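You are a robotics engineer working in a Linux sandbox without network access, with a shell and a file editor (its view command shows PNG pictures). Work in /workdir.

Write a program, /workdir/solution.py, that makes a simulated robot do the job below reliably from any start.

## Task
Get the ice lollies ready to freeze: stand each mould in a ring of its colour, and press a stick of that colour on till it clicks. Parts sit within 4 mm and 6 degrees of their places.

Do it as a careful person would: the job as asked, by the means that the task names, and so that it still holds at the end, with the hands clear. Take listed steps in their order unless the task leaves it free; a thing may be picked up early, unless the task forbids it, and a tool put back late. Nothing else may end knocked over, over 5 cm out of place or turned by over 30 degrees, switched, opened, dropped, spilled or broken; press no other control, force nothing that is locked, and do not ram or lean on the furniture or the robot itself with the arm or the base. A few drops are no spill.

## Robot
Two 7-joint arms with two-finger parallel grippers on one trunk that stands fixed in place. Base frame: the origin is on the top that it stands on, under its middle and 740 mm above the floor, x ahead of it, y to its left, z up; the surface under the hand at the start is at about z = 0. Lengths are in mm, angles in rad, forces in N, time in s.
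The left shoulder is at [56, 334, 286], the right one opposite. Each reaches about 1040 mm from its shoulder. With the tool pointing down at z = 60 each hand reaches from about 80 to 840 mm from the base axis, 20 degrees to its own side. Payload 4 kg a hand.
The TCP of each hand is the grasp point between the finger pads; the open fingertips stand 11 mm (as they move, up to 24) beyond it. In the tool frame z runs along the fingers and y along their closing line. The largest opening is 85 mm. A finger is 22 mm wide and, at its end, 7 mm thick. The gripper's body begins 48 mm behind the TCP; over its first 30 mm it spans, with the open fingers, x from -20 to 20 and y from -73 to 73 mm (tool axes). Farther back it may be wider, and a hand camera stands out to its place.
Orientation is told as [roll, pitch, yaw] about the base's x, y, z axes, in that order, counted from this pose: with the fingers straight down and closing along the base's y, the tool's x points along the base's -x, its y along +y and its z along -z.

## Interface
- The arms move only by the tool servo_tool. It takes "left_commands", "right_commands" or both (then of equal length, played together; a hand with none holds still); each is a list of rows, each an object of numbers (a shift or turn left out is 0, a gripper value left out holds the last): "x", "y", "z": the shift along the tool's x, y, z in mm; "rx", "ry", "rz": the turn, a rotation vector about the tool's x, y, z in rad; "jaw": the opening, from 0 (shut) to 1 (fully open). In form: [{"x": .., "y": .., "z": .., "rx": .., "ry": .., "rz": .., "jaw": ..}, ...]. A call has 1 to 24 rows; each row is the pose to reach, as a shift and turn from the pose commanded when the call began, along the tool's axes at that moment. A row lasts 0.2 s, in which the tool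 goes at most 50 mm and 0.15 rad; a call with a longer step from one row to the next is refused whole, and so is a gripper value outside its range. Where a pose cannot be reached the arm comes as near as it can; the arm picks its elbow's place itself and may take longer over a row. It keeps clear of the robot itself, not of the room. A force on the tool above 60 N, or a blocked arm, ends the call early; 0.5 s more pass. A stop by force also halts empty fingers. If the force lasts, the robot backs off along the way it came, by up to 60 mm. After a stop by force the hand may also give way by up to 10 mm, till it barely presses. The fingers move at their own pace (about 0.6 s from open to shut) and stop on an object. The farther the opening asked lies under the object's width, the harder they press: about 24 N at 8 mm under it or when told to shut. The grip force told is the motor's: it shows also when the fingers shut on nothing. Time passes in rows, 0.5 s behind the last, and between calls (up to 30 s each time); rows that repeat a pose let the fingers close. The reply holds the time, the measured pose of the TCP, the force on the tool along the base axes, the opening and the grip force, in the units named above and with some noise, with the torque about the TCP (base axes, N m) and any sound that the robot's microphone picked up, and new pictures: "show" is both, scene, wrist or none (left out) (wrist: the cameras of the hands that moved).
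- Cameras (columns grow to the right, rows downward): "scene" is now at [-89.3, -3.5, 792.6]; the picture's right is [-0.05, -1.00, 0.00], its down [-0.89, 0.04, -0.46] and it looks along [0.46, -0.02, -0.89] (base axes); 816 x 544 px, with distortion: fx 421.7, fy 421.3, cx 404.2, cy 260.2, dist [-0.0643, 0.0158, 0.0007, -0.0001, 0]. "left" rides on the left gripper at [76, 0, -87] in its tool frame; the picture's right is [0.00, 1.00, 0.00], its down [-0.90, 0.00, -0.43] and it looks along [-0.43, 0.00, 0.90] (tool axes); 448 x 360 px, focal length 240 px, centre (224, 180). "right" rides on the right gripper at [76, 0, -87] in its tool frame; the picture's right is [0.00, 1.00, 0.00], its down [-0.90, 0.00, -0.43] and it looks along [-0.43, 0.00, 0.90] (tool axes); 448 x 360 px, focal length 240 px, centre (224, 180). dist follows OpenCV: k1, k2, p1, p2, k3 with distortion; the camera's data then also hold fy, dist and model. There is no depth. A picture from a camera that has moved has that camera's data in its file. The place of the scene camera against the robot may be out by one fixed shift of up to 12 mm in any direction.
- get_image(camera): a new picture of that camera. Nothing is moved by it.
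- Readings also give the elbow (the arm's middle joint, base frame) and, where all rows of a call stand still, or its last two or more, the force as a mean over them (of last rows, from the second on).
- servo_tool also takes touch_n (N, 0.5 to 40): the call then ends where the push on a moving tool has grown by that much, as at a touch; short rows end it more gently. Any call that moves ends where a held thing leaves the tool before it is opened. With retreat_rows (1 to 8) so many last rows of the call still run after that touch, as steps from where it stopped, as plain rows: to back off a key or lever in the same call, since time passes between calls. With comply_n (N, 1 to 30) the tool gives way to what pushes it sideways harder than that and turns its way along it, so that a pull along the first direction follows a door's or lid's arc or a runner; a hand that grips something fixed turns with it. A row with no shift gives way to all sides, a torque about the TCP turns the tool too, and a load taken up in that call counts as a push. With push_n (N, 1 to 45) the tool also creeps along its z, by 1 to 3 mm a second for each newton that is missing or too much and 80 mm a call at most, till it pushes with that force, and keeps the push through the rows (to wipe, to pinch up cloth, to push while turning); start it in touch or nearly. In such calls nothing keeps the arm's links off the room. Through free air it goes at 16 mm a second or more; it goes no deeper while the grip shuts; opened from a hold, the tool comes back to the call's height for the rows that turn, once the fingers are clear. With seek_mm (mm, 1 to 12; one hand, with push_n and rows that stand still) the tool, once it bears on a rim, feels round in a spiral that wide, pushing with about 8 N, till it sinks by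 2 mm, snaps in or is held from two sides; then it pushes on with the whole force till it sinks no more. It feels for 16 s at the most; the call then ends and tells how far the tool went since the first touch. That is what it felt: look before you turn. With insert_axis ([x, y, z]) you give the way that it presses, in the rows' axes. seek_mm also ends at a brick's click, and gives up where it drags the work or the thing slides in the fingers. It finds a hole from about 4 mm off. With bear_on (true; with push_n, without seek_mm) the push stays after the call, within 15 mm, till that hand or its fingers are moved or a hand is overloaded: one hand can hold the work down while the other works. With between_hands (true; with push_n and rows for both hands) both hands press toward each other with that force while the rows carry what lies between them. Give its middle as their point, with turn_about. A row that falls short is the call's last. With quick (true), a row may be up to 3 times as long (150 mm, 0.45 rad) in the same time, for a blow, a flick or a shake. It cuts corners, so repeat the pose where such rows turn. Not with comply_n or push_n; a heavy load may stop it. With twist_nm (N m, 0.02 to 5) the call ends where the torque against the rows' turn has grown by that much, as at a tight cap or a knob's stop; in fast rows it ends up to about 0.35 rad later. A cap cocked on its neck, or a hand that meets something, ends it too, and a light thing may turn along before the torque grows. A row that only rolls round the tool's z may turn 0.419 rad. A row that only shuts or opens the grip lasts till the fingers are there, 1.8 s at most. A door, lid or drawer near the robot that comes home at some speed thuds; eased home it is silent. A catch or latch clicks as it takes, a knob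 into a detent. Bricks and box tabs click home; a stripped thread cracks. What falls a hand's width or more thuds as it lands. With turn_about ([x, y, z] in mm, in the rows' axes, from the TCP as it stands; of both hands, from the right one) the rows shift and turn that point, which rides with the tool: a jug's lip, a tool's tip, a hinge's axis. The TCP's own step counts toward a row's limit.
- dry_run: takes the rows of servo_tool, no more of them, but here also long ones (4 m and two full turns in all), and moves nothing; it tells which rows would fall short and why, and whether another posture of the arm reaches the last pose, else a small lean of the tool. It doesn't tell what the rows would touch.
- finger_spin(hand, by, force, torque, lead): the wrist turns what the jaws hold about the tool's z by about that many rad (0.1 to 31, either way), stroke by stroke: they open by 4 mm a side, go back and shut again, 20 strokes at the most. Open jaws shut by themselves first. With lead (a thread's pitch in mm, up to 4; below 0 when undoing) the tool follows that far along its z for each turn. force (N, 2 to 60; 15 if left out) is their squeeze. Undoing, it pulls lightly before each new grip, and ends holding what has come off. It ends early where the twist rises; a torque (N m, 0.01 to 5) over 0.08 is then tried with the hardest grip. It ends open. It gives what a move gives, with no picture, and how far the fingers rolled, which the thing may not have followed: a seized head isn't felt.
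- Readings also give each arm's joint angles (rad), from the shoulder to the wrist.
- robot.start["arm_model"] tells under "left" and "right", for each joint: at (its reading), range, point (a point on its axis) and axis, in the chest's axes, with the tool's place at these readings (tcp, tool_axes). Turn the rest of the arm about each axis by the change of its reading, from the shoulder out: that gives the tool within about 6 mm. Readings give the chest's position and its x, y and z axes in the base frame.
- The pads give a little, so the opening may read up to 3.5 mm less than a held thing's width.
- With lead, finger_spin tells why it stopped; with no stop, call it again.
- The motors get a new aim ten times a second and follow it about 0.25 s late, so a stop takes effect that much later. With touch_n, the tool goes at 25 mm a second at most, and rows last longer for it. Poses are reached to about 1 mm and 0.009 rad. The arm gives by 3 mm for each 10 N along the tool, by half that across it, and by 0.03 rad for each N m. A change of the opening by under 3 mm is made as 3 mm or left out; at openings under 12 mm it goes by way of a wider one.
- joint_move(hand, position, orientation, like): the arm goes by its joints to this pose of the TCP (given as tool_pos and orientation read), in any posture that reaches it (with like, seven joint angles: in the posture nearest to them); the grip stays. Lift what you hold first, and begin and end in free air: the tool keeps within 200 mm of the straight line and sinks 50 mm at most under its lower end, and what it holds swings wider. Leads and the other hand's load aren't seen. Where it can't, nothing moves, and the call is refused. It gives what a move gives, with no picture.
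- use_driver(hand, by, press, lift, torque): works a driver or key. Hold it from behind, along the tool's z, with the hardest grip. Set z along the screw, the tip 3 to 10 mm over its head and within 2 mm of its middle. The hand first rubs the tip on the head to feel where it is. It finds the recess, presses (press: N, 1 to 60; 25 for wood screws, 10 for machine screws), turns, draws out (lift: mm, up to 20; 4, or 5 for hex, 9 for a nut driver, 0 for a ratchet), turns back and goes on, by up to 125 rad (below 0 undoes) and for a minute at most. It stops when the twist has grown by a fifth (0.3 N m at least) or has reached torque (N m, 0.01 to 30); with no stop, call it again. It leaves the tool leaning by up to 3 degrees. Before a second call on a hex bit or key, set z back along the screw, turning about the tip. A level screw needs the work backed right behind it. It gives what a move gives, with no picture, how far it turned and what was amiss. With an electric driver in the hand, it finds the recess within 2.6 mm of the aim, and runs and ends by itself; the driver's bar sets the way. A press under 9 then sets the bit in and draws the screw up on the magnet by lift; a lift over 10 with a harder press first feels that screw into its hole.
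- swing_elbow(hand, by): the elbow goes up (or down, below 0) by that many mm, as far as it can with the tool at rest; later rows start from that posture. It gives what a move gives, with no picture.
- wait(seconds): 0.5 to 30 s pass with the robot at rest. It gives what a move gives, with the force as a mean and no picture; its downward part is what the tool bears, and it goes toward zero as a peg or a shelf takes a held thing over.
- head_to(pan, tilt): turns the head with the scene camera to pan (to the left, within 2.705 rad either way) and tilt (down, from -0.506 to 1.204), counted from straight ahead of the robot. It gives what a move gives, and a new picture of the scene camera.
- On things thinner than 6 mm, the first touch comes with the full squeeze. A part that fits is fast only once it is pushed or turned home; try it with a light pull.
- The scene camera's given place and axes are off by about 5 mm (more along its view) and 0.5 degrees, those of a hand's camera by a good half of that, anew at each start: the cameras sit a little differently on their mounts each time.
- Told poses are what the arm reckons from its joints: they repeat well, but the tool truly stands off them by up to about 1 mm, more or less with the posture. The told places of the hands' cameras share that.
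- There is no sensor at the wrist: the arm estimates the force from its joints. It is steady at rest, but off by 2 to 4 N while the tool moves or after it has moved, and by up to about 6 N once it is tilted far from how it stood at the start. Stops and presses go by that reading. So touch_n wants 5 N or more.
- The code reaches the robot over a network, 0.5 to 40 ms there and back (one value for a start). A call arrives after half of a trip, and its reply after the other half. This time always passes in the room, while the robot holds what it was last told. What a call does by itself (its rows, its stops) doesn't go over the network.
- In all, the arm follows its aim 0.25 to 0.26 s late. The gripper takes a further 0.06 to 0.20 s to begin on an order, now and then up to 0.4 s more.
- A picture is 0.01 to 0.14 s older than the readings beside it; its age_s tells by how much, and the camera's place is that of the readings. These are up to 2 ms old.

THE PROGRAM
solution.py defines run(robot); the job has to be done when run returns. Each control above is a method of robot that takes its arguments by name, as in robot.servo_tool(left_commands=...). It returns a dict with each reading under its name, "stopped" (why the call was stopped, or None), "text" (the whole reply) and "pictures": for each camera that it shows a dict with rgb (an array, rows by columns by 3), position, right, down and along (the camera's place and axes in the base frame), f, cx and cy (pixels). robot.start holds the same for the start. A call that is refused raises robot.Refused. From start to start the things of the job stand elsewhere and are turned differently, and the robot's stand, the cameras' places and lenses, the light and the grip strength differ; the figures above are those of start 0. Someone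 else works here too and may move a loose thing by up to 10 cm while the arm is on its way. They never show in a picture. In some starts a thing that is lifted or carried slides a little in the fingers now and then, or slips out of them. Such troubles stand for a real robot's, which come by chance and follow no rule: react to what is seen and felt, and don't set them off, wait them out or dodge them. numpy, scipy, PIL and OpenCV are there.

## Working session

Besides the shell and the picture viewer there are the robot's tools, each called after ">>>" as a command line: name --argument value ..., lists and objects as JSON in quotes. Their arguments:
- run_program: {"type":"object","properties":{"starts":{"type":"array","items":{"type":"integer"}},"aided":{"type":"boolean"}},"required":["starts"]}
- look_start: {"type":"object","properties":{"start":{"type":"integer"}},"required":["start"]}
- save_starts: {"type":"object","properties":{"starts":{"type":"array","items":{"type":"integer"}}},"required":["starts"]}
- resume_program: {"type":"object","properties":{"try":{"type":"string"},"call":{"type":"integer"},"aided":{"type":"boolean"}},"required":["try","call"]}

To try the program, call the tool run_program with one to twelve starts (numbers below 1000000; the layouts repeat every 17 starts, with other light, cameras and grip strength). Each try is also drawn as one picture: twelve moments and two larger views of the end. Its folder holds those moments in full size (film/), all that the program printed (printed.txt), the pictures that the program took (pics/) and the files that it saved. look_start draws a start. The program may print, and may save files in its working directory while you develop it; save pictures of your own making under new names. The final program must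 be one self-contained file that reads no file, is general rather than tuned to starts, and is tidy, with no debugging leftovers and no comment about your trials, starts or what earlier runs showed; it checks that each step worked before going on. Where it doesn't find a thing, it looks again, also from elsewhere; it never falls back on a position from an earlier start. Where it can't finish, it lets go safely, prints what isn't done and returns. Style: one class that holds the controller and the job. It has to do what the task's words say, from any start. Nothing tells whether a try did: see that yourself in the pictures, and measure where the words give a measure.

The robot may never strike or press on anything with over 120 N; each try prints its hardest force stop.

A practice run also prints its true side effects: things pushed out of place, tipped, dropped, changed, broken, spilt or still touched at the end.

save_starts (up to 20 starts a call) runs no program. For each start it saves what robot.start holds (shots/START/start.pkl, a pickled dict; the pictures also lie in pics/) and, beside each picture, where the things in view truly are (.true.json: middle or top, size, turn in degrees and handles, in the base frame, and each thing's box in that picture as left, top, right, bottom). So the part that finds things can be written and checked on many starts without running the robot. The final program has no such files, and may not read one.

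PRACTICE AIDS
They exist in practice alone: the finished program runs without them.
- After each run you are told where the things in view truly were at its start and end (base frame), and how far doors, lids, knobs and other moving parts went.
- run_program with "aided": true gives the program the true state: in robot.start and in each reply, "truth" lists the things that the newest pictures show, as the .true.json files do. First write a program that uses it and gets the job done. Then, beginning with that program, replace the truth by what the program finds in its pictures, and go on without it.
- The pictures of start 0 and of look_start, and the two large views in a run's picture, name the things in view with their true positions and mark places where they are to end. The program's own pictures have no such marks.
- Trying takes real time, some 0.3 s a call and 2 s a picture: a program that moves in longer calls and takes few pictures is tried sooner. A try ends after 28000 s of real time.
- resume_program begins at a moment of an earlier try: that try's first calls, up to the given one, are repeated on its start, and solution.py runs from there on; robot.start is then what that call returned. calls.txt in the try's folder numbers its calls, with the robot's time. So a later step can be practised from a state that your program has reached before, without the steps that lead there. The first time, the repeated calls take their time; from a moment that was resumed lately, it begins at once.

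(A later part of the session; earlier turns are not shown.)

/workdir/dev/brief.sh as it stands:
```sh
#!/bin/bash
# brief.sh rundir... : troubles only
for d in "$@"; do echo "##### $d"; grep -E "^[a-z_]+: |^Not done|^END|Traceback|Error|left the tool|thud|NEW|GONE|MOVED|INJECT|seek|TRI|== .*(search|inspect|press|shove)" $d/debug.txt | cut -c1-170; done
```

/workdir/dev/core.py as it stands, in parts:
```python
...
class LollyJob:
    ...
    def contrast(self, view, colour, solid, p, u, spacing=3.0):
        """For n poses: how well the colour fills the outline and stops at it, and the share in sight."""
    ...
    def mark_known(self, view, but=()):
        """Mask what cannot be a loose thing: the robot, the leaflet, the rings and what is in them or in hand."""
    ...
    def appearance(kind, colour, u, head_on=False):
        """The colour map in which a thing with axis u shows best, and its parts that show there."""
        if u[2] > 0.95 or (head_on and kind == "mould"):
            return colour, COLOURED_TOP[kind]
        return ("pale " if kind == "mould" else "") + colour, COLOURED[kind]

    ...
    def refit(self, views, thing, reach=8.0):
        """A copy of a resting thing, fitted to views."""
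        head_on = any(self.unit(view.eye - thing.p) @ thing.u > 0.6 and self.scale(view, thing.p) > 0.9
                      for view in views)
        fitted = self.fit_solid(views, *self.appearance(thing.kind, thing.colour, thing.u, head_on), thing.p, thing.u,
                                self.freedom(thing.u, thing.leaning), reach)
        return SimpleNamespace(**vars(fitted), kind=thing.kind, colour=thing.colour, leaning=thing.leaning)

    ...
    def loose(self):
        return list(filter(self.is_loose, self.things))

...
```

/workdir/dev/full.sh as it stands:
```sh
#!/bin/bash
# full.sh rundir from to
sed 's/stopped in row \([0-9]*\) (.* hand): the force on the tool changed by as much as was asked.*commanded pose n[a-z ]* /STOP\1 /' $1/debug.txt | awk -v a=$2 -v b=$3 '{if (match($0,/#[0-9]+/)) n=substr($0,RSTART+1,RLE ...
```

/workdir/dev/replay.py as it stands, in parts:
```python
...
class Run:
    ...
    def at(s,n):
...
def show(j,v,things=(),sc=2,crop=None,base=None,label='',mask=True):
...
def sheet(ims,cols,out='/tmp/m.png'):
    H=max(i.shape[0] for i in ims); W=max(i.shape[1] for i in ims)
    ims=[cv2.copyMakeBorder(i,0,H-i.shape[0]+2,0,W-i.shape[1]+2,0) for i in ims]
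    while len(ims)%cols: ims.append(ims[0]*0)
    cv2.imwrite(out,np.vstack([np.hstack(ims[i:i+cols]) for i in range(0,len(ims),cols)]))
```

```bash
cd /workdir; cat src/70_job.py
```

```text
    # ------------------------------------------------------------------ getting one's bearings

    def find_furniture(self):
        """Find the leaflet, the wall and the stand, moving the arms and the head if they are not in view."""
        view = self.make_view("scene", self.robot.start["pictures"]["scene"])
        pan, tilt = self.state["head pan, tilt"]
        for swing in (0.0, 0.45, -0.45, None):
            if self.leaflet is None:
                self.find_leaflet(view)
            if self.stand is None:
                self.stand = self.find_stand(view)
            if self.stand is not None:
                self.read_ring_colours(view)
                if all(np.count_nonzero(self.ring_colours == colour) == 2 for colour in COLOURS):
                    return
                self.stand = None
            if swing is not None:
                self.park_both()
                self.command("head_to", pan=pan + swing, tilt=tilt)
                view = self.take_view("scene")
        raise RuntimeError("the stand was not found")

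    def fit_mount(self, views, spread, stand_spread):
        """Fit a camera's place on its mount, together with the stand, to views of the rings."""
        def outlines(x):
            for view in views:
                self.mount(view, x[3:])
            return [self.stand_outline(view, x[:3]) for view in views]

        for view in views:
            self.mark_known(view)
        values, _, support = self.fit(outlines, np.append(self.stand, np.zeros(6)),
                                      self.variances(stand_spread, np.repeat(spread, 3)), 12.0)
        if support > 0.5:
            self.stand, self.correction[views[0].camera] = values[:3], values[3:]
        return support > 0.5

    def calibrate(self, hand):
        """Find how a hand's camera truly sits, by looking at the stand from three sides."""
        self.hover([hand], self.stand, 290.0)
        views = [self.take_view(hand)]
        stand = self.find_stand(views[0])
        if stand is not None:
            self.stand = stand
        spin = 1.4 * np.sign(self.joints(hand)[6] * self.arms[hand].axes[6, 2])
        for height in (190.0, 230.0):
            self.hover([hand], self.stand, height, self.facing(hand) + spin * np.array([1.0, 1.15]))
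            views.append(self.take_view(hand))
        if not self.fit_mount(views, (3.0, 0.007), (10.0, 10.0, 0.1)):
            raise RuntimeError(f"the {hand} camera's views of the stand do not agree")

    def get_bearings(self):
        self.find_furniture()
        for hand in HANDS:
            for _ in range(3):
                if self.attempt(self.calibrate, hand):
                    break
        self.park_both()
        view = self.take_view("scene")
        self.fit_mount([view], (8.0, 0.008), (0.1, 0.1, 0.001))
        self.mount(view, self.correction["scene"])
        self.find_leaflet(view)
        self.covariances["stand"] = self.variances(1.0, 1.0, 0.005)
        self.look("scene")

    def look_round(self, spot):
        """Views of a spot from up to three sides, taken as they are asked for."""
        yaws = np.arange(12) * np.pi / 6
        with contextlib.suppress(RuntimeError):
            for _ in range(3):
                hand = self.hover(HANDS, spot, 250.0, yaws, (-0.6, -0.45))
                yield self.look(hand)
                yaws = yaws[np.cos(yaws - self.facing(hand)) < 0.7]

    def troublesome(self):
        return [thing for thing in self.loose() if thing.failures > 1 and not thing.examined]

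    def search(self):
        """Look with a hand at a thing that may have been mistaken, or else at the place that is most in doubt."""
        suspects = self.troublesome() or [thing for thing in self.loose() if not thing.examined
                                          and (self.surplus(thing.kind, thing.colour) > 0 or not self.missing())]
        if suspects:
            suspect = max(suspects, key=lambda thing: thing.grain / thing.quality ** 2)
            suspect.examined, spot = True, suspect.p
        else:
            points = np.pad(self.cells, ((0, 0), (0, 1)))
            possible = self.in_work_area(points, 30) & (self.to_cylinders(points, self.fixed_cylinders()) > 20)
            doubt = cv2.GaussianBlur((self.doubt * possible).reshape(PLAN_CELLS), (0, 0), 8).ravel()
            spot = self.cells[(doubt * possible).argmax()]
        try:
            view = self.look(self.hover(HANDS, spot, 250.0))
            if suspects or view.stray[self.near(spot, 110)].sum() > 8:
                self.sort_out([view, *self.look_round(spot)], spot)
            self.look("scene")
        finally:
            self.doubt[self.near(spot, 130)] *= 0.02

    # ------------------------------------------------------------------ the job

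    def above(self, visit, height):
        return visit.p + height * self.away(visit.R, visit.side)

    def aim(self, visit, p, u, grip, ignore):
        """Correct a visit for a thing that is, or belongs, at (p, u), and line the hand up over it."""
        hand = visit.hand
        p, R = (part[0] for part in self.tool_poses(grip, p, u, visit.R @ grip.across))
        if np.linalg.norm(p - visit.p) > 30 or Rotation.from_matrix(R @ visit.R.T).magnitude() > 0.4:
            raise RuntimeError("the hand's goal has moved")
        height = self.pose(hand)[0][2] - p[2]
        _, clearance = self.sweep(hand, self.joints(hand)[None], p[None], R[None], np.linspace(height, 0, 12),
                                  self.hand_balls(visit.gap), ignore, visit.side)
        if clearance[0] < TIGHT / 2:
            raise RuntimeError("the way down is not free")
        visit.p, visit.R = p, R
        self.go(hand, self.above(visit, height), R)

    def confirm(self, hand, thing, close=False):
        """Look at a thing with a hand; raise unless it is seen there, or the fingers or its props may hide it."""
        kind, view = thing.kind, self.look(hand)
        seen = thing.view is view or ((close or thing.leaning) and any(thing is other for other in self.things))
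        if not seen or thing.kind != kind:
            if thing.failures > 3:
                self.forget(thing)
            raise RuntimeError(f"the {thing.colour} {kind} is not where it was")

    def shove(self, visit):
        """Move a thing that the fingers cannot get round."""
        hand, thing = visit.hand, visit.thing
        thing.failures += 1
        place = thing.p
        self.set_jaws(hand, 0.0)
        self.travel(visit)
        self.confirm(hand, thing)
        if np.linalg.norm(thing.p - place) > 4:
            raise RuntimeError("the hand's goal has moved")
        self.go(hand, self.above(visit, 60.0), visit.R)
        if self.feel(hand, visit.p, visit.R) < 8:
            self.move(hand, visit.goal, visit.R, step=5.0, touch_n=8.0)
        self.rise(hand)
        self.doubt[self.near(thing.p, 120)] += 5
        self.forget(thing)
        self.look(hand)

    def take(self, pick):
        """Take a thing, looking at it from above and again from close by."""
        hand, thing, kind = pick.hand, pick.thing, pick.thing.kind
        thing.failures += 1
        self.set_jaws(hand, pick.gap)
        self.travel(pick)
        for height in (50.0, None):
            self.confirm(hand, thing, close=not height)
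            self.aim(pick, thing.p, thing.u, pick.grip, thing)
            if height:
                self.go(hand, self.above(pick, height), pick.R)
        if self.feel(hand, pick.p, pick.R) > 3:
            raise RuntimeError(f"the hand met something on its way to the {thing.colour} {kind}")
        self.set_jaws(hand, GRIP_WIDTH[pick.grip.part] - 11 if kind == "mould" else 0.0)
        self.load = SimpleNamespace(hand=hand, thing=thing, grip=pick.grip, pick=pick, tries=0, lifted=False,
                                    covariance=self.variances(1.2, 1.2, 0.03))
        self.check_load()
        self.move(hand, self.above(pick, LIFT), pick.R)
        self.check_load()
        self.load.lifted = True
        thing.failures -= 1

    def deliver(self):
        """Bring the load to its ring; if this grip does not serve, put it down to take it anew."""
        load = self.load
        hand, thing, grip = load.hand, load.thing, load.grip
        load.tries += 1
        placing = None
        if load.tries < 3:
            placing = self.first_reachable(self.placings(hand, thing, grip, self.joints(hand)), grip)
        if placing and placing.cost <= self.regrip_cost(thing, grip):
            self.place(placing)
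        elif load.tries < 6 and (laying := self.first_reachable(self.layings(hand, thing, grip), grip)):
            self.set_down(laying)
        elif placing:
            self.place(placing)
        elif load.tries < 8 and self.first_reachable([load.pick], grip):
            self.set_down(load.pick)
        else:
            self.let_go()

    def place(self, placing):
        """Carry the load to a ring of its colour and put it in."""
        hand, thing, ring = placing.hand, self.load.thing, placing.ring
        thing.failures += 1
        self.travel(placing)
        for height in (72.0, None):
            view = self.look(hand)
            self.refit_grip(view)
            count, mouth = self.read_ring(view, ring)
            if count not in (None, KINDS.index(thing.kind)):
                self.rings_in_doubt = True
                raise RuntimeError(f"the {thing.colour} ring is not as it should be")
            self.aim(placing, mouth, UP, self.load.grip, thing)
            if height:
                self.go(hand, self.above(placing, height), placing.R)
            self.check_load()
        if thing.kind == "mould":
            self.insert_mould(placing)
        else:
            thing.clicked = self.insert_stick(placing)
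        self.set_jaws(hand, placing.gap)
        self.load = None
        thing.ring, thing.p, thing.u, thing.failures = ring, self.seat(ring), UP, 0
        self.go(hand, self.above(placing, 25.0), placing.R)
        if self.read_ring(self.look(hand), ring)[0] not in (None, KINDS.index(thing.kind) + 1):
            self.rings_in_doubt = True
        self.rise(hand)
        self.look("scene")

    def insert_mould(self, placing):
        """Lower a mould until it stands; one that has slid in the fingers stands sooner."""
        short = self.feel(placing.hand, placing.p - 8 * UP, placing.R) - 8
        self.check_load()
        if short > 28:
            raise RuntimeError("the mould does not go into its ring")

    def insert_stick(self, placing):
        """Lower a stick into its mould, feeling for the mouth if it bears on the rim; True if it clicks."""
        hand, clicks = placing.hand, self.clicks

        def short():
            self.check_load()
            return 0.0 if self.clicks > clicks else self.pose(hand)[0][2] - placing.p[2]

        self.move(hand, placing.p - 8 * UP, placing.R, step=5.0, touch_n=7.0)
        if 4.5 < short() < 30:
            self.command("servo_tool", **{hand + "_commands": [{}, {}]}, push_n=20.0, seek_mm=8.0,
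                         insert_axis=(-placing.R[2]).tolist())
        if short() > 4.5:
            raise RuntimeError("the stick does not go into its mould")
        return self.clicks > clicks or self.push(hand, placing.p, placing.R, (15.0, 28.0))

    def push(self, hand, p, R, forces):
        """Press down past a pose, harder each time; True as soon as something clicks."""
        clicks = self.clicks
        for force in forces:
            self.move(hand, p - (4 + 0.4 * force) * UP, R, step=1.5, touch_n=force)
            if self.clicks > clicks:
                return True
        return False

    def press(self, stick):
        """Press a seated stick home from above with the shut fingertips."""
        self.presses[stick.ring] += 1
        R = self.turn(np.arange(12)[:, None] * np.pi / 6 * UP) @ TOOL_DOWN
        p = np.tile(stick.p + (HANDLE_END[1] + self.fingertip(0.0)) * UP, (len(R), 1))
        visit = self.first_reachable(self.cheapest(
            self.visits(hand, p, R, np.zeros(len(R)), self.joints(hand), 0.0, stick, 50.0) for hand in HANDS))
        if visit is None:
            raise RuntimeError(f"no hand can press the {stick.colour} stick")
        self.set_jaws(visit.hand, 0.0)
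        self.travel(visit)
        self.go(visit.hand, self.above(visit, 12.0), visit.R)
        stick.clicked = self.push(visit.hand, visit.p, visit.R, (20.0, 30.0, 40.0))
        self.move(visit.hand, self.above(visit, 50.0), visit.R)
        if not stick.clicked:
            self.forget(stick)
            self.rings_in_doubt = True

    def set_down(self, visit):
        """Let go of the load where a visit rests it on the table or the holder."""
        self.travel(visit)
        self.go(visit.hand, self.above(visit, 70.0), visit.R)
        self.feel(visit.hand, visit.p - UP, visit.R)
        self.release(visit.gap)

    def let_go(self):
        """Lower the load where it is until it rests on something, and release it."""
        p, R = self.pose(self.load.hand)
        self.feel(self.load.hand, p * [1, 1, 0], R)
        self.release(RELEASE_OPENING)

    def release(self, gap):
        self.check_load()
        hand, thing = self.load.hand, self.load.thing
        self.follow_load()
        self.set_jaws(hand, gap)
        self.load = None
        thing.layings += 1
        thing.leaning, thing.grain, thing.covariance = False, 10.0, self.freedom(thing.u, True)
        self.rise(hand)
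        self.look(hand)

    def inspect(self):
        """Look into the rings from several sides; what is seen there counts, not what was put there."""
        thorough, self.rings_in_doubt = self.rings_in_doubt, False
        views, counts = [], {}
        for view in self.look_round(self.stand):
            views.append(view)
            for ring in range(len(RING_PLACES)):
                if ring not in counts and (count := self.read_ring(view, ring)[0]) is not None:
                    counts[ring] = count
            if len(counts) == len(RING_PLACES) and not thorough:
                break
        if not views:
            raise RuntimeError("no hand can look into the rings")
        self.sort_out(views, self.stand)
        for ring, count in counts.items():
            self.settle_ring(ring, count)

    def undone(self):
        jobs = []
        for ring, colour in enumerate(self.ring_colours):
            stick = self.seated("stick", ring)
            if not self.seated("mould", ring):
                jobs.append(f"one {colour} ring has no mould")
            elif not stick or not stick.clicked:
                jobs.append(f"one {colour} mould has no stick clicked on")
        return jobs

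    def attempt(self, step, *arguments):
        """Run a step; if it fails, say why, bring the hands up and return False."""
        try:
            step(*arguments)
            return True
        except (RuntimeError, np.linalg.LinAlgError) as trouble:
            print(f"{step.__name__}: {trouble}")
        for hand in HANDS:
            with contextlib.suppress(RuntimeError):
                if not self.grip_of(hand) and self.state[hand + "_grasp_force"] > 5:
                    self.set_jaws(hand, min(self.gap(hand) + 22, FULL_OPENING))
                self.rise(hand)
        return False

    def wanted(self, kind):
        """The things of a kind that a ring waits for; of too many, only those that were seen well."""
        return [thing for thing in self.loose()
                if thing.kind == kind and thing.failures + thing.layings < 12 and self.open_rings(thing)
                and (self.surplus(kind, thing.colour) <= 0 or thing.quality > 0.8 or thing.examined)]

    def next_pick(self):
        return next(filter(None, (self.choose(self.wanted(kind)) for kind in KINDS)), None)

    def next_shove(self):
        return self.first_reachable(self.cheapest(self.shoves(hand, thing) for hand in HANDS for kind in KINDS
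                                                  for thing in self.wanted(kind)))

    def work(self):
        """Do whatever is next until nothing is left to do or to try."""
        searches = 0
        for _ in range(150):
            unpressed = [thing for thing in self.things if thing.kind == "stick" and thing.ring is not None
                         and not thing.clicked and self.presses[thing.ring] < 3]
            look_first = (self.missing() or self.troublesome()) and searches < 4
            if self.load:
                self.attempt(self.deliver)
            elif self.rings_in_doubt:
                self.attempt(self.inspect)
            elif unpressed:
                self.attempt(self.press, unpressed[0])
            elif not self.undone():
                self.attempt(self.inspect)
                if not self.undone():
                    return
            elif not look_first and (pick := self.next_pick()):
                searches = searches if self.missing() else 0
                self.attempt(self.take, pick)
            elif not look_first and (shove := self.next_shove()):
                self.attempt(self.shove, shove)
            elif searches < (30 if self.missing() else 10):
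                searches += 1
                self.attempt(self.search)
            else:
                return

    def run(self):
        if self.attempt(self.get_bearings):
            self.work()
        if self.load:
            self.attempt(self.let_go)
        self.park_both()
        for job in self.undone() if self.stand is not None else ["nothing was put into the stand"]:
            print("Not done:", job)


def run(robot):
    LollyJob(robot).run()
```

```bash
cd /workdir; dev/full.sh runs/019_start128 425 470 | head -50; dev/brief.sh runs/019_start122 runs/019_start126 | cut -c1-200 | head -70
```

```text
    #425 t733 servo_tool r {} p[327.3 -26.5 117.9] F[0.9 0.5 -0.1] gap 36.3/0  
  #427 ring 4 reads 2
== #429 t735 shove 
  shove right from [260.0 103.2 33.7] to [239.3 25.9 33.7] cl 1.9 orange mould p[267 60 20] u[-0.16 0.98 0.08] q0.71 g0.4 f0 ERR [-1.9 -1.3 -0.6] 0deg
    #430 t739 servo_tool r {} p[325.7 -25.6 156.1] F[0.9 -0.4 -2.4] gap 0.0/24  
shove: the orange mould is not where it was
    #437 t755 servo_tool r {} p[260.2 103.2 183.5] F[1.8 0.9 -1.1] gap 22.1/0  
== #437 t755 shove 
  shove right from [260.0 103.2 33.7] to [239.3 25.9 33.7] cl 1.9 orange mould p[267 60 20] u[-0.16 0.98 0.08] q0.71 g0.4 f1 ERR [-1.9 -1.3 -0.6] 0deg
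    #438 t757 servo_tool r {} p[260.2 103.3 183.5] F[1.7 0.9 -1.1] gap 0.0/24  
shove: the orange mould is not where it was
    #440 t759 servo_tool r {} p[260.2 103.3 183.4] F[1.7 0.9 -1.1] gap 22.1/0  
== #440 t759 search 
  #452 sorted 4 views at [267 60 20] in 3.1 s
== #453 t786 shove 
  shove right from [261.5 105.1 33.6] to [240.8 27.8 33.6] cl 1.9 orange mould p[268 62 20] u[-0.16 0.98 0.10] q0.69 g0.3 f2 ERR [-0.6 0.6 -1.3] -1deg
    #454 t793 servo_tool r {} p[345.2 -461.4 485.5] F[1.1 0.5 -1.7] gap 0.0/24  
shove: the orange mould is not where it was
    #462 t810 servo_tool r {} p[261.9 105.4 183.6] F[1.4 1.0 -2.7] gap 22.1/0  
== #462 t810 shove 
  shove right from [261.5 105.1 33.6] to [240.8 27.8 33.6] cl 1.9 orange mould p[268 62 20] u[-0.16 0.98 0.10] q0.69 g0.3 f3 ERR [-0.6 0.6 -1.3] -1deg
    #463 t813 servo_tool r {} p[261.9 105.4 183.7] F[1.4 1.0 -2.7] gap 0.0/24  
shove: the orange mould is not where it was
    #466 t816 servo_tool r {} p[261.9 105.4 183.7] F[1.5 0.9 -2.7] gap 22.1/0  
== #466 t816 search 
##### runs/019_start122
  #63 scene NEW orange stick p[538 737 22] u[0.54 0.70 -0.46] q0.70 g2.8 f0 ERR [278.9 880.0 -28.2] 118deg
  #63 scene NEW orange stick p[506 735 23] u[0.53 0.71 -0.46] q0.76 g2.8 f0 ERR [247.3 878.0 -28.2] 117deg
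  INJECT over [np.float64(-48.0), np.float64(6.0), 10, 0.19]
    #128 t207 servo_tool l {} p[219.3 -13.9 243.1] F[0.9 -2.8 -1.4] gap 70.3/0  ['heard: thud']
deliver: the orange mould is not in the fingers
== #129 t209 inspect 
== #136 t222 search 
  #140 left GONE orange stick p[536 737 22] u[0.54 0.70 -0.46] q0.60 g2.8 f0 ERR [276.8 879.8 -28.2] 118deg
  #140 left GONE orange stick p[506 735 23] u[0.53 0.71 -0.46] q0.76 g2.8 f0 ERR [247.3 878.0 -28.2] 117deg
  #149 scene NEW orange mould p[94 16 20] u[-0.98 0.16 0.09] q0.93 g1.8 f0 ERR [-0.3 -0.5 -0.4] -0deg
deliver: the mould does not go into its ring
deliver: the mould does not go into its ring
== #239 t409 search 
  INJECT over [np.float64(30.0), np.float64(11.0), 10, 0.08]
    #286 t505 servo_tool r {} p[304.2 -9.4 250.5] F[0.8 0.5 -3.2] gap 69.7/0  ['heard: thud']
deliver: the orange mould is not in the fingers
== #287 t507 inspect 
  #293 right NEW orange mould p[214 19 70] u[-0.89 0.45 0.10] q0.82 g1.1 f0 ERR [2.2 -1.7 1.4] -2deg
  #293 TRI GONE orange mould p[214 19 70] u[-0.89 0.45 0.10] q0.82 g1.1 f0 ERR [2.2 -1.7 1.4] -2deg
== #293 t515 search 
== #297 t525 search 
  #311 left NEW orange mould p[209 21 70] u[-0.88 0.47 0.07] q0.90 g1.0 f0 ERR [-2.4 -1.1 2.3] -1deg
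  INJECT over [np.float64(-1.0), np.float64(-7.0), 10, 0.01]
    #330 t600 servo_tool r {} p[272.8 -30.2 250.8] F[2.0 -0.9 -2.3] gap 70.8/0  ['heard: thud']
deliver: the orange mould is not in the fingers
== #331 t601 inspect 
  #338 left NEW orange mould p[204 12 70] u[-0.76 0.64 0.10] q0.88 g1.1 f0 ERR [1.0 -1.1 1.2] -3deg
== #534 t924 inspect 
END t 931 calls 537 pics 136 real 951 cpu 142
##### runs/019_start126
== #17 t32 search 
== #29 t77 search 
  #32 left NEW orange mould p[-0 658 20] u[-0.26 0.67 0.70] q0.69 g1.4 f0 LEAN ERR [-472.0 399.0 -47.4] 46deg
== #33 t93 search 
  #35 left GONE orange mould p[-0 658 20] u[-0.26 0.67 0.70] q0.69 g1.4 f0 LEAN ERR [-472.0 399.0 -47.4] 46deg
== #46 t125 search 
  #94 right NEW green stick p[125 -452 22] u[-0.55 -0.70 -0.46] q0.87 g2.2 f0 ERR [-5.5 6.5 4.8] 27deg
  INJECT over [np.float64(-27.0), np.float64(47.0), 10, -0.11]
    #96 t232 servo_tool r {} p[334.4 -147.0 244.3] F[1.1 -1.2 0.0] gap 70.3/0  ['heard: thud']
deliver: the purple mould is not in the fingers
== #97 t234 inspect 
  #99 right NEW purple mould p[322 -243 70] u[-0.09 -0.99 0.09] q0.77 g1.3 f0 ERR [-0.1 2.1 1.6] -2deg
take: the left arm has no place to rest
take: the left arm has no place to rest
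== #180 t372 inspect 
== #189 t395 search 
  #191 right NEW purple mould p[268 -250 20] u[-0.97 0.24 0.11] q0.88 g1.6 f0 ERR [0.3 3.0 -1.3] -1deg
  INJECT over [np.float64(10.0), np.float64(1.0), 10, -0.15]
    #209 t445 servo_tool l {} p[371.2 -187.9 252.4] F[-1.1 2.8 -0.8] gap 70.8/0  ['heard: thud']
deliver: the purple mould is not in the fingers
== #210 t447 inspect 
  #212 left NEW purple mould p[241 -176 20] u[-0.58 -0.81 0.09] q0.75 g1.3 f0 ERR [1.7 -0.4 -0.3] -0deg
  INJECT over [np.float64(-1.0), np.float64(-41.0), 10, 0.01]
    #304 t602 servo_tool l {} p[361.4 -227.0 249.9] F[0.3 2.3 -3.2] gap 70.0/0  ['heard: thud']
deliver: the purple mould is not in the fingers
== #305 t603 inspect 
  #311 right NEW purple mould p[350 -325 20] u[-0.01 -0.99 0.13] q0.81 g1.5 f0 ERR [-2.4 0.3 -1.9] -2deg
== #543 t998 inspect 
END t 1017 calls 550 pics 144 real 1064 cpu 209
```

```bash
cd /workdir; cat src/35_world.py; cat dev/replay.py
```

```text
    # ------------------------------------------------------------------ what is where

    def resting(self):
        return [thing for thing in self.things if not self.load or thing is not self.load.thing]

    def is_loose(self, thing):
        return thing.ring is None and not (self.load and thing is self.load.thing)

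    def loose(self):
        return list(filter(self.is_loose, self.things))

    def seated(self, kind, ring):
        return next((thing for thing in self.things if thing.kind == kind and thing.ring == ring), None)

    def seat(self, ring):
        """Where the point of a mould or stick belongs at a ring."""
        return np.append(self.ring_centres(self.stand)[ring, :2], SEAT_HEIGHT)

    def littered(self, ring, but):
        """Whether any loose thing but one lies on a ring."""
        others = self.cylinders(other for other in self.loose() if other is not but)
        return self.to_cylinders(self.seat(ring) - [[0, 0, 0], [0, 0, 25]], others).min() < 20

    def open_rings(self, thing):
        """The rings that are ready for a thing."""
        return [ring for ring in np.flatnonzero(self.ring_colours == thing.colour) if not self.littered(ring, thing)
                and not self.seated(thing.kind, ring) and (thing.kind == "mould" or self.seated("mould", ring))]

    def surplus(self, kind, colour):
        """How many more things of a kind and colour are known than there are rings for."""
        known = sum(thing.kind == kind and thing.colour == colour for thing in self.things)
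        return known - np.count_nonzero(self.ring_colours == colour)

    def missing(self):
        return any(self.surplus(kind, colour) < 0 for kind in KINDS for colour in COLOURS)

    def at_large(self, kind, colour):
        """Whether a thing of a kind and colour can still be lying about."""
        used = [(thing.kind, thing.colour) for thing in self.things if not self.is_loose(thing)]
        return used.count((kind, colour)) < np.count_nonzero(self.ring_colours == colour)

    def add(self, found, ring=None):
        self.things.append(SimpleNamespace(**vars(found), ring=ring, clicked=False, examined=False,
                                           failures=0, layings=0))

    def forget(self, thing):
        self.things = [other for other in self.things if other is not thing]

    def near(self, spot, radius):
        return np.linalg.norm(self.cells - spot[:2], axis=1) < radius

    def follow_load(self):
        """Put the thing in hand where the hand has it."""
        if self.load:
            p, R = self.pose(self.load.hand)
            self.load.thing.p, self.load.thing.u = p + R @ self.load.grip.p, R @ self.load.grip.u

    def take_view(self, camera):
        self.follow_load()
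        return self.make_view(camera, self.robot.get_image(camera=camera)["pictures"][camera])

    def look(self, camera):
        """Take a picture and bring the furniture and the loose things up to date with it."""
        view = self.take_view(camera)
        self.mark_known(view)
        self.stand = self.track_piece(view, "stand", self.stand, self.stand_outline, self.find_stand)
        self.holder = self.track_piece(view, "holder", self.holder, self.holder_outline, self.find_holder)
        for thing in self.things:
            if thing.ring is not None:
                thing.p = self.seat(thing.ring)
        self.track_things(view)
        return view

    def track_piece(self, view, name, place, outline, find):
        """The place of the stand or the holder, brought up to date with a view."""
        def in_view(place):
            return outline(view, place)[4].sum() > 35

        def fit(start):
            return self.fit(lambda x: [outline(view, x)], start, self.variances(8.0, 8.0, 0.08), 12.0)

        if place is not None:
            if not in_view(place):
                return place
            fitted, covariance, support = fit(place)
            if support > 0.5 and np.linalg.norm(fitted[:2] - place[:2]) < 8:
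                old = self.covariances[name] + self.variances(0.3, 0.3, 0.002)
                place, self.covariances[name] = self.merge(place, old, fitted, covariance)
                return place
        start = find(view) if place is None or view.camera == "scene" or name == "stand" else None
        if start is not None and in_view(start):
            fitted, covariance, support = fit(start)
            if support > 0.6 or place is None:
                place, self.covariances[name] = fitted, covariance
        return place

    def track_things(self, view):
        """Confirm the known things in a view, add the new ones, and forget those that have gone."""
        self.mark_known(view)
        unsure = []
        for thing in self.loose():
            if self.contrast(view, *self.appearance(thing.kind, thing.colour, thing.u), thing.p, thing.u)[1] > 0.5:
                fitted = self.refit([view], thing)
                if fitted.quality < 0.8 or fitted.grain < 0.5 * thing.grain:
                    unsure.append((thing, fitted))
                    continue
                self.update(thing, fitted)
            self.explain(view, thing)
        for found in self.detect(view):
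            shape = self.silhouette(view, found, 0.0)
            same = [(thing, fitted) for thing, fitted in unsure if thing.colour == found.colour
                    and thing.view is not view and self.silhouette(view, thing, 0.0)[shape].mean() > 0.3]
            if not same:
                self.add(found)
                continue
            thing, fitted = same[0]
            if found.quality > fitted.quality + np.interp(thing.grain / found.grain, (0.5, 1, 2), (0.2, 0.03, -0.05)):
                vars(thing).update(vars(found))
            else:
                self.update(thing, fitted)
        for thing, fitted in unsure:
            shape = self.silhouette(view, thing, 0.0) & (view.hidden[thing.colour] + view.backdrop[thing.colour] == 0)
            if thing.view is view:
                continue
            if fitted.quality > 0.55:
                self.update(thing, fitted)
                self.explain(view, thing)
            elif (shape & view.unexplained[thing.colour]).sum() < 0.08 * shape.sum():
                self.forget(thing)
        points = np.column_stack([self.cells, np.full(len(self.cells), 25.0)])
        pixels = self.project(view, points)
        stray = cv2.erode(np.any(list(view.unexplained.values()), axis=0).astype(np.uint8), np.ones((3, 3)))
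        view.stray = self.sample(stray, pixels)
        self.doubt *= 1 - 0.9 * self.sample(~view.covered, pixels) * self.in_front(view, points)
        self.doubt += 40 * view.stray

    def sort_out(self, views, spot):
        """Judge by several views together what lies loose round a spot."""
        for view in views:
            self.mark_known(view)
        for thing in self.loose():
            fitted = self.refit(views, thing, 4.0) if np.linalg.norm(thing.p[:2] - spot[:2]) < 200 else None
            if fitted and fitted.sight > 0.25 and fitted.quality < 0.65:
                self.forget(thing)
            elif fitted and fitted.sight > 0.25:
                self.update(thing, fitted)
        for colour in COLOURS:
            for _ in range(2):
                for view, thing in itertools.product(views, self.loose()):
                    self.explain(view, thing)
                found = self.triangulate(views, spot, colour)
                if found is None:
                    break
                self.add(found)

    def read_ring(self, view, ring):
        """How many of mould and stick a view shows in a ring, or None if it cannot tell; and where their mouth is."""
        self.mark_known(view, but=[thing for thing in self.things if thing.ring == ring])
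        mould, stick = (self.fit_solid([view], self.ring_colours[ring], solid, self.seat(ring), UP,
                                       self.variances(1.5, 1.5, play, [0.01] * 3), 4.0)
                        for solid, play in (((RIM,), 0.5), ((RIM, LID, HANDLE, HANDLE_END), 1.5)))
        sight = min(mould.sight, stick.sight)
        if sight > 0.3 and stick.quality > max(mould.quality + 0.05, 0.6):
            return 2, stick.p
        if sight > 0.3 and mould.quality > max(stick.quality + 0.1, 0.7):
            return 1, mould.p
        return 0 if sight > 0.45 and max(mould.quality, stick.quality) < 0.2 else None, self.seat(ring)

    def settle_ring(self, ring, count):
        """Take it that a ring holds so many of mould and stick, unless something lies askew on it."""
        fallen_in = next((thing for thing in self.loose() if thing.u[2] > 0.95
                          and np.linalg.norm((thing.p - self.seat(ring)) / [4, 4, 10]) < 1), None)
        if self.littered(ring, fallen_in):
            return
        for kind, there in zip(KINDS, (count > 0, count > 1)):
            thing = self.seated(kind, ring)
            if thing and not there:
                self.forget(thing)
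                self.doubt[self.near(thing.p, 200)] += 1
            elif there and not thing:
                self.forget(fallen_in)
                self.add(SimpleNamespace(kind=kind, colour=self.ring_colours[ring], p=self.seat(ring), u=UP), ring)

    def check_load(self):
        """Raise if the thing in hand is no longer between the fingers."""
        if self.load:
            hand, thing, width = self.load.hand, self.load.thing, GRIP_WIDTH[self.load.grip.part]
            if abs(self.gap(hand) + 1 - width) > min(0.6 * width, 4.5):
                self.load, self.rings_in_doubt = None, self.rings_in_doubt or self.load.lifted
                self.forget(thing)
                self.doubt[self.near(self.pose(hand)[0], 120)] += 5
                raise RuntimeError(f"the {thing.colour} {thing.kind} is not in the fingers")

    def refit_grip(self, view):
        """See how far a stick has slid and turned between the fingers, if the grip shows it from the side."""
        load, (p, R) = self.load, self.pose(self.load.hand)
        colour, solid, grip = load.thing.colour, SOLID["stick"], load.grip
        if grip.part != "handle" or grip.u[0] > -0.3:
            return

        def pose(x):
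            u = np.sin(x[..., 2:]) * R[:, 0] - np.cos(x[..., 2:]) * R[:, 2]
            return p + x[..., :1] * R[:, 0] + x[..., 1:2] * R[:, 2] - grip.station * u, u

        def fit(start, covariance):
            x, covariance, support = self.fit(lambda x: [self.solid_outline(view, colour, solid, *pose(x))],
                                              start, covariance, 4.0)
            step, sight = self.contrast(view, colour, solid, *pose(x))
            return SimpleNamespace(x=x, covariance=covariance, quality=(support + step[0]) / 2, sight=sight[0])

        self.mark_known(view, but=[load.thing])
        known = np.append((grip.p + grip.station * grip.u)[::2], np.arctan2(grip.u[0], -grip.u[2]))
        best = fit(known, load.covariance + self.variances(0.4, 0.4, 0.006))
        if best.quality < 0.8:
            slides = np.arange(-18.0, 19.0, 3.0)
            changes = np.column_stack(self.grid(slides, slides, np.linspace(-0.6, 0.6, 21)))
            step, sight = self.contrast(view, colour, solid, *pose(known + changes), 5.0)
            size = np.linalg.norm(changes / [20.0, 20.0, 0.6], axis=1)
            others = [fit(known + changes[k], self.variances(5.0, 5.0, 0.1))
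                      for k in np.argsort(0.1 * size - step * np.minimum(sight / 0.6, 1))[:4]]
            others = [other for other in others if other.sight > 0.55 and other.quality > max(best.quality + 0.08, 0.8)]
            best = max(others, key=lambda other: other.quality, default=best)
        if best.quality > 0.65 and best.sight > 0.35:
            load.covariance, (load.thing.p, load.thing.u) = best.covariance, pose(best.x)
            grip.p, grip.u = (load.thing.p - p) @ R, load.thing.u @ R
"""Rebuild the job's state at a picture of a logged run."""
import sys; sys.path.insert(0,'dev')
from core import *; import pickle, glob, os, copy
from test_shots import true_pose
class Run:
    def __init__(s,d):
        s.d=d=d if d.startswith('runs') else 'runs/'+d
        s.L=pickle.load(open(d+'/log.pkl','rb')); s.start=s.L[0][3]
        for c in s.start['pictures']: s.start['pictures'][c]['rgb']=cv2.imread(f'{d}/pics/000_{c}.png')[:,:,::-1]
        files=sorted(f for f in glob.glob(d+'/pics/*.png') if not os.path.basename(f).startswith('000'))
        files.sort(key=lambda f:int(os.path.basename(f).split('_')[0]))
        shots=[(n,c) for n,name,k,r in s.L[1:] for c in r['pictures']]
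        assert len(files)==len(shots),(len(files),len(shots))
        s.file={n:f for (n,c),f in zip(shots,files)}; s.R={n:r for n,_,_,r in s.L}; s.K={n:(name,k) for n,name,k,r in s.L}
        s.j=LollyJob(SimpleNamespace(start=s.start))
        s.views=[n for n in s.file if 'state' in s.R[n]]
    def camera(s,n): return next(iter(s.R[n]['pictures']))
    def at(s,n):
        r=s.R[n]; j=s.j; c=s.camera(n); j.state=r['state']
        for k in('stand','holder','leaflet','wall','ring_colours'): setattr(j,k,copy.deepcopy(r[k]))
        j.covariances=copy.deepcopy(r.get('covariances',{'stand':np.diag([1,1,1e-4]),'holder':np.diag([100,100,.01])}))
        j.correction[c]=r['correction']; j.things=[SimpleNamespace(**{'view':None,'leaning':False,'covariance':np.diag([4,4,.1,.001,.001,.001]),**copy.deepcopy(t)}) for t in r['things']]; j.load=None
        if 'load' in r:
            l=r['load']; p,R=j.pose(l['hand'])
            t=min(j.things,key=lambda t:np.linalg.norm(t.p-p-R@l['p']))
            j.load=SimpleNamespace(hand=l['hand'],thing=t,grip=SimpleNamespace(p=l['p'].copy(),u=l['u'].copy(),part=l['part'],station=l.get('station',0)),covariance=l.get('covariance'))
        pic=dict(r['pictures'][c],rgb=np.ascontiguousarray(cv2.imread(s.file[n])[:,:,::-1]))
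        return j,j.make_view(c,pic),r.get('truth')
def show(j,v,things=(),sc=2,crop=None,base=None,label='',mask=True):
    im=(v.rgb[:,:,::-1] if base is None else np.dstack([base*255]*3) if base.ndim==2 else base).clip(0,255).astype(np.uint8).copy()
    if mask: im[v.robot]=im[v.robot]*0.6+np.array([100,0,0])
    im=cv2.resize(im,None,fx=sc,fy=sc,interpolation=cv2.INTER_CUBIC)
    for k,t in enumerate(things):
        P=t if isinstance(t,np.ndarray) else (lambda o:o[0][o[2]])(j.outline(v,j.appearance(t.kind,'',t.u)[1],t.p,t.u,2.))
        for x,y in j.project(v,P):
            if 0<=x<v.shape[1] and 0<=y<v.shape[0]: cv2.circle(im,(int(sc*(x+.5)),int(sc*(y+.5))),1,[(0,0,255),(255,255,0),(255,0,255)][k%3],-1)
    if crop is not None:
        c,w=crop; x,y=(j.project(v,c)*sc).astype(int); w=int(w*sc)
        im=cv2.copyMakeBorder(im,2*w,2*w,2*w,2*w,0); x=int(np.clip(x,-w,v.shape[1]*sc+w)); y=int(np.clip(y,-w,v.shape[0]*sc+w)); im=im[y+w:y+3*w,x+w:x+3*w].copy()
    cv2.putText(im,label,(3,13),0,.45,(0,0,0),3); cv2.putText(im,label,(3,13),0,.45,(255,255,255),1)
    return im
def sheet(ims,cols,out='/tmp/m.png'):
    H=max(i.shape[0] for i in ims); W=max(i.shape[1] for i in ims)
    ims=[cv2.copyMakeBorder(i,0,H-i.shape[0]+2,0,W-i.shape[1]+2,0) for i in ims]
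    while len(ims)%cols: ims.append(ims[0]*0)
    cv2.imwrite(out,np.vstack([np.hstack(ims[i:i+cols]) for i in range(0,len(ims),cols)]))
```

```bash
cd /workdir; cat > /tmp/a.py <<'E'
import sys; sys.path.insert(0,'dev')
from replay import *
r=Run('019_start128')
ims=[]
for n in [n for n in r.views if 430<=n<=466][:8]:
    j,v,T=r.at(n)
    m=[t for t in j.loose() if t.kind=='mould' and t.colour=='orange']
    j.mark_known(v)
    lab=f'{n} {v.camera}'
    if m:
        t=m[0]
        c=j.contrast(v,*j.appearance(t.kind,t.colour,t.u),t.p,t.u); f=j.refit([v],t)
        lab+=' c%.2f s%.2f q%.2f'%(c[0][0],c[1][0],f.quality)
    ims.append(show(j,v,m,sc=2,crop=(np.array([275,22,17.]),110),label=lab))
sheet(ims,3)
E
python3 /tmp/a.py
```

```text
(no output)
```

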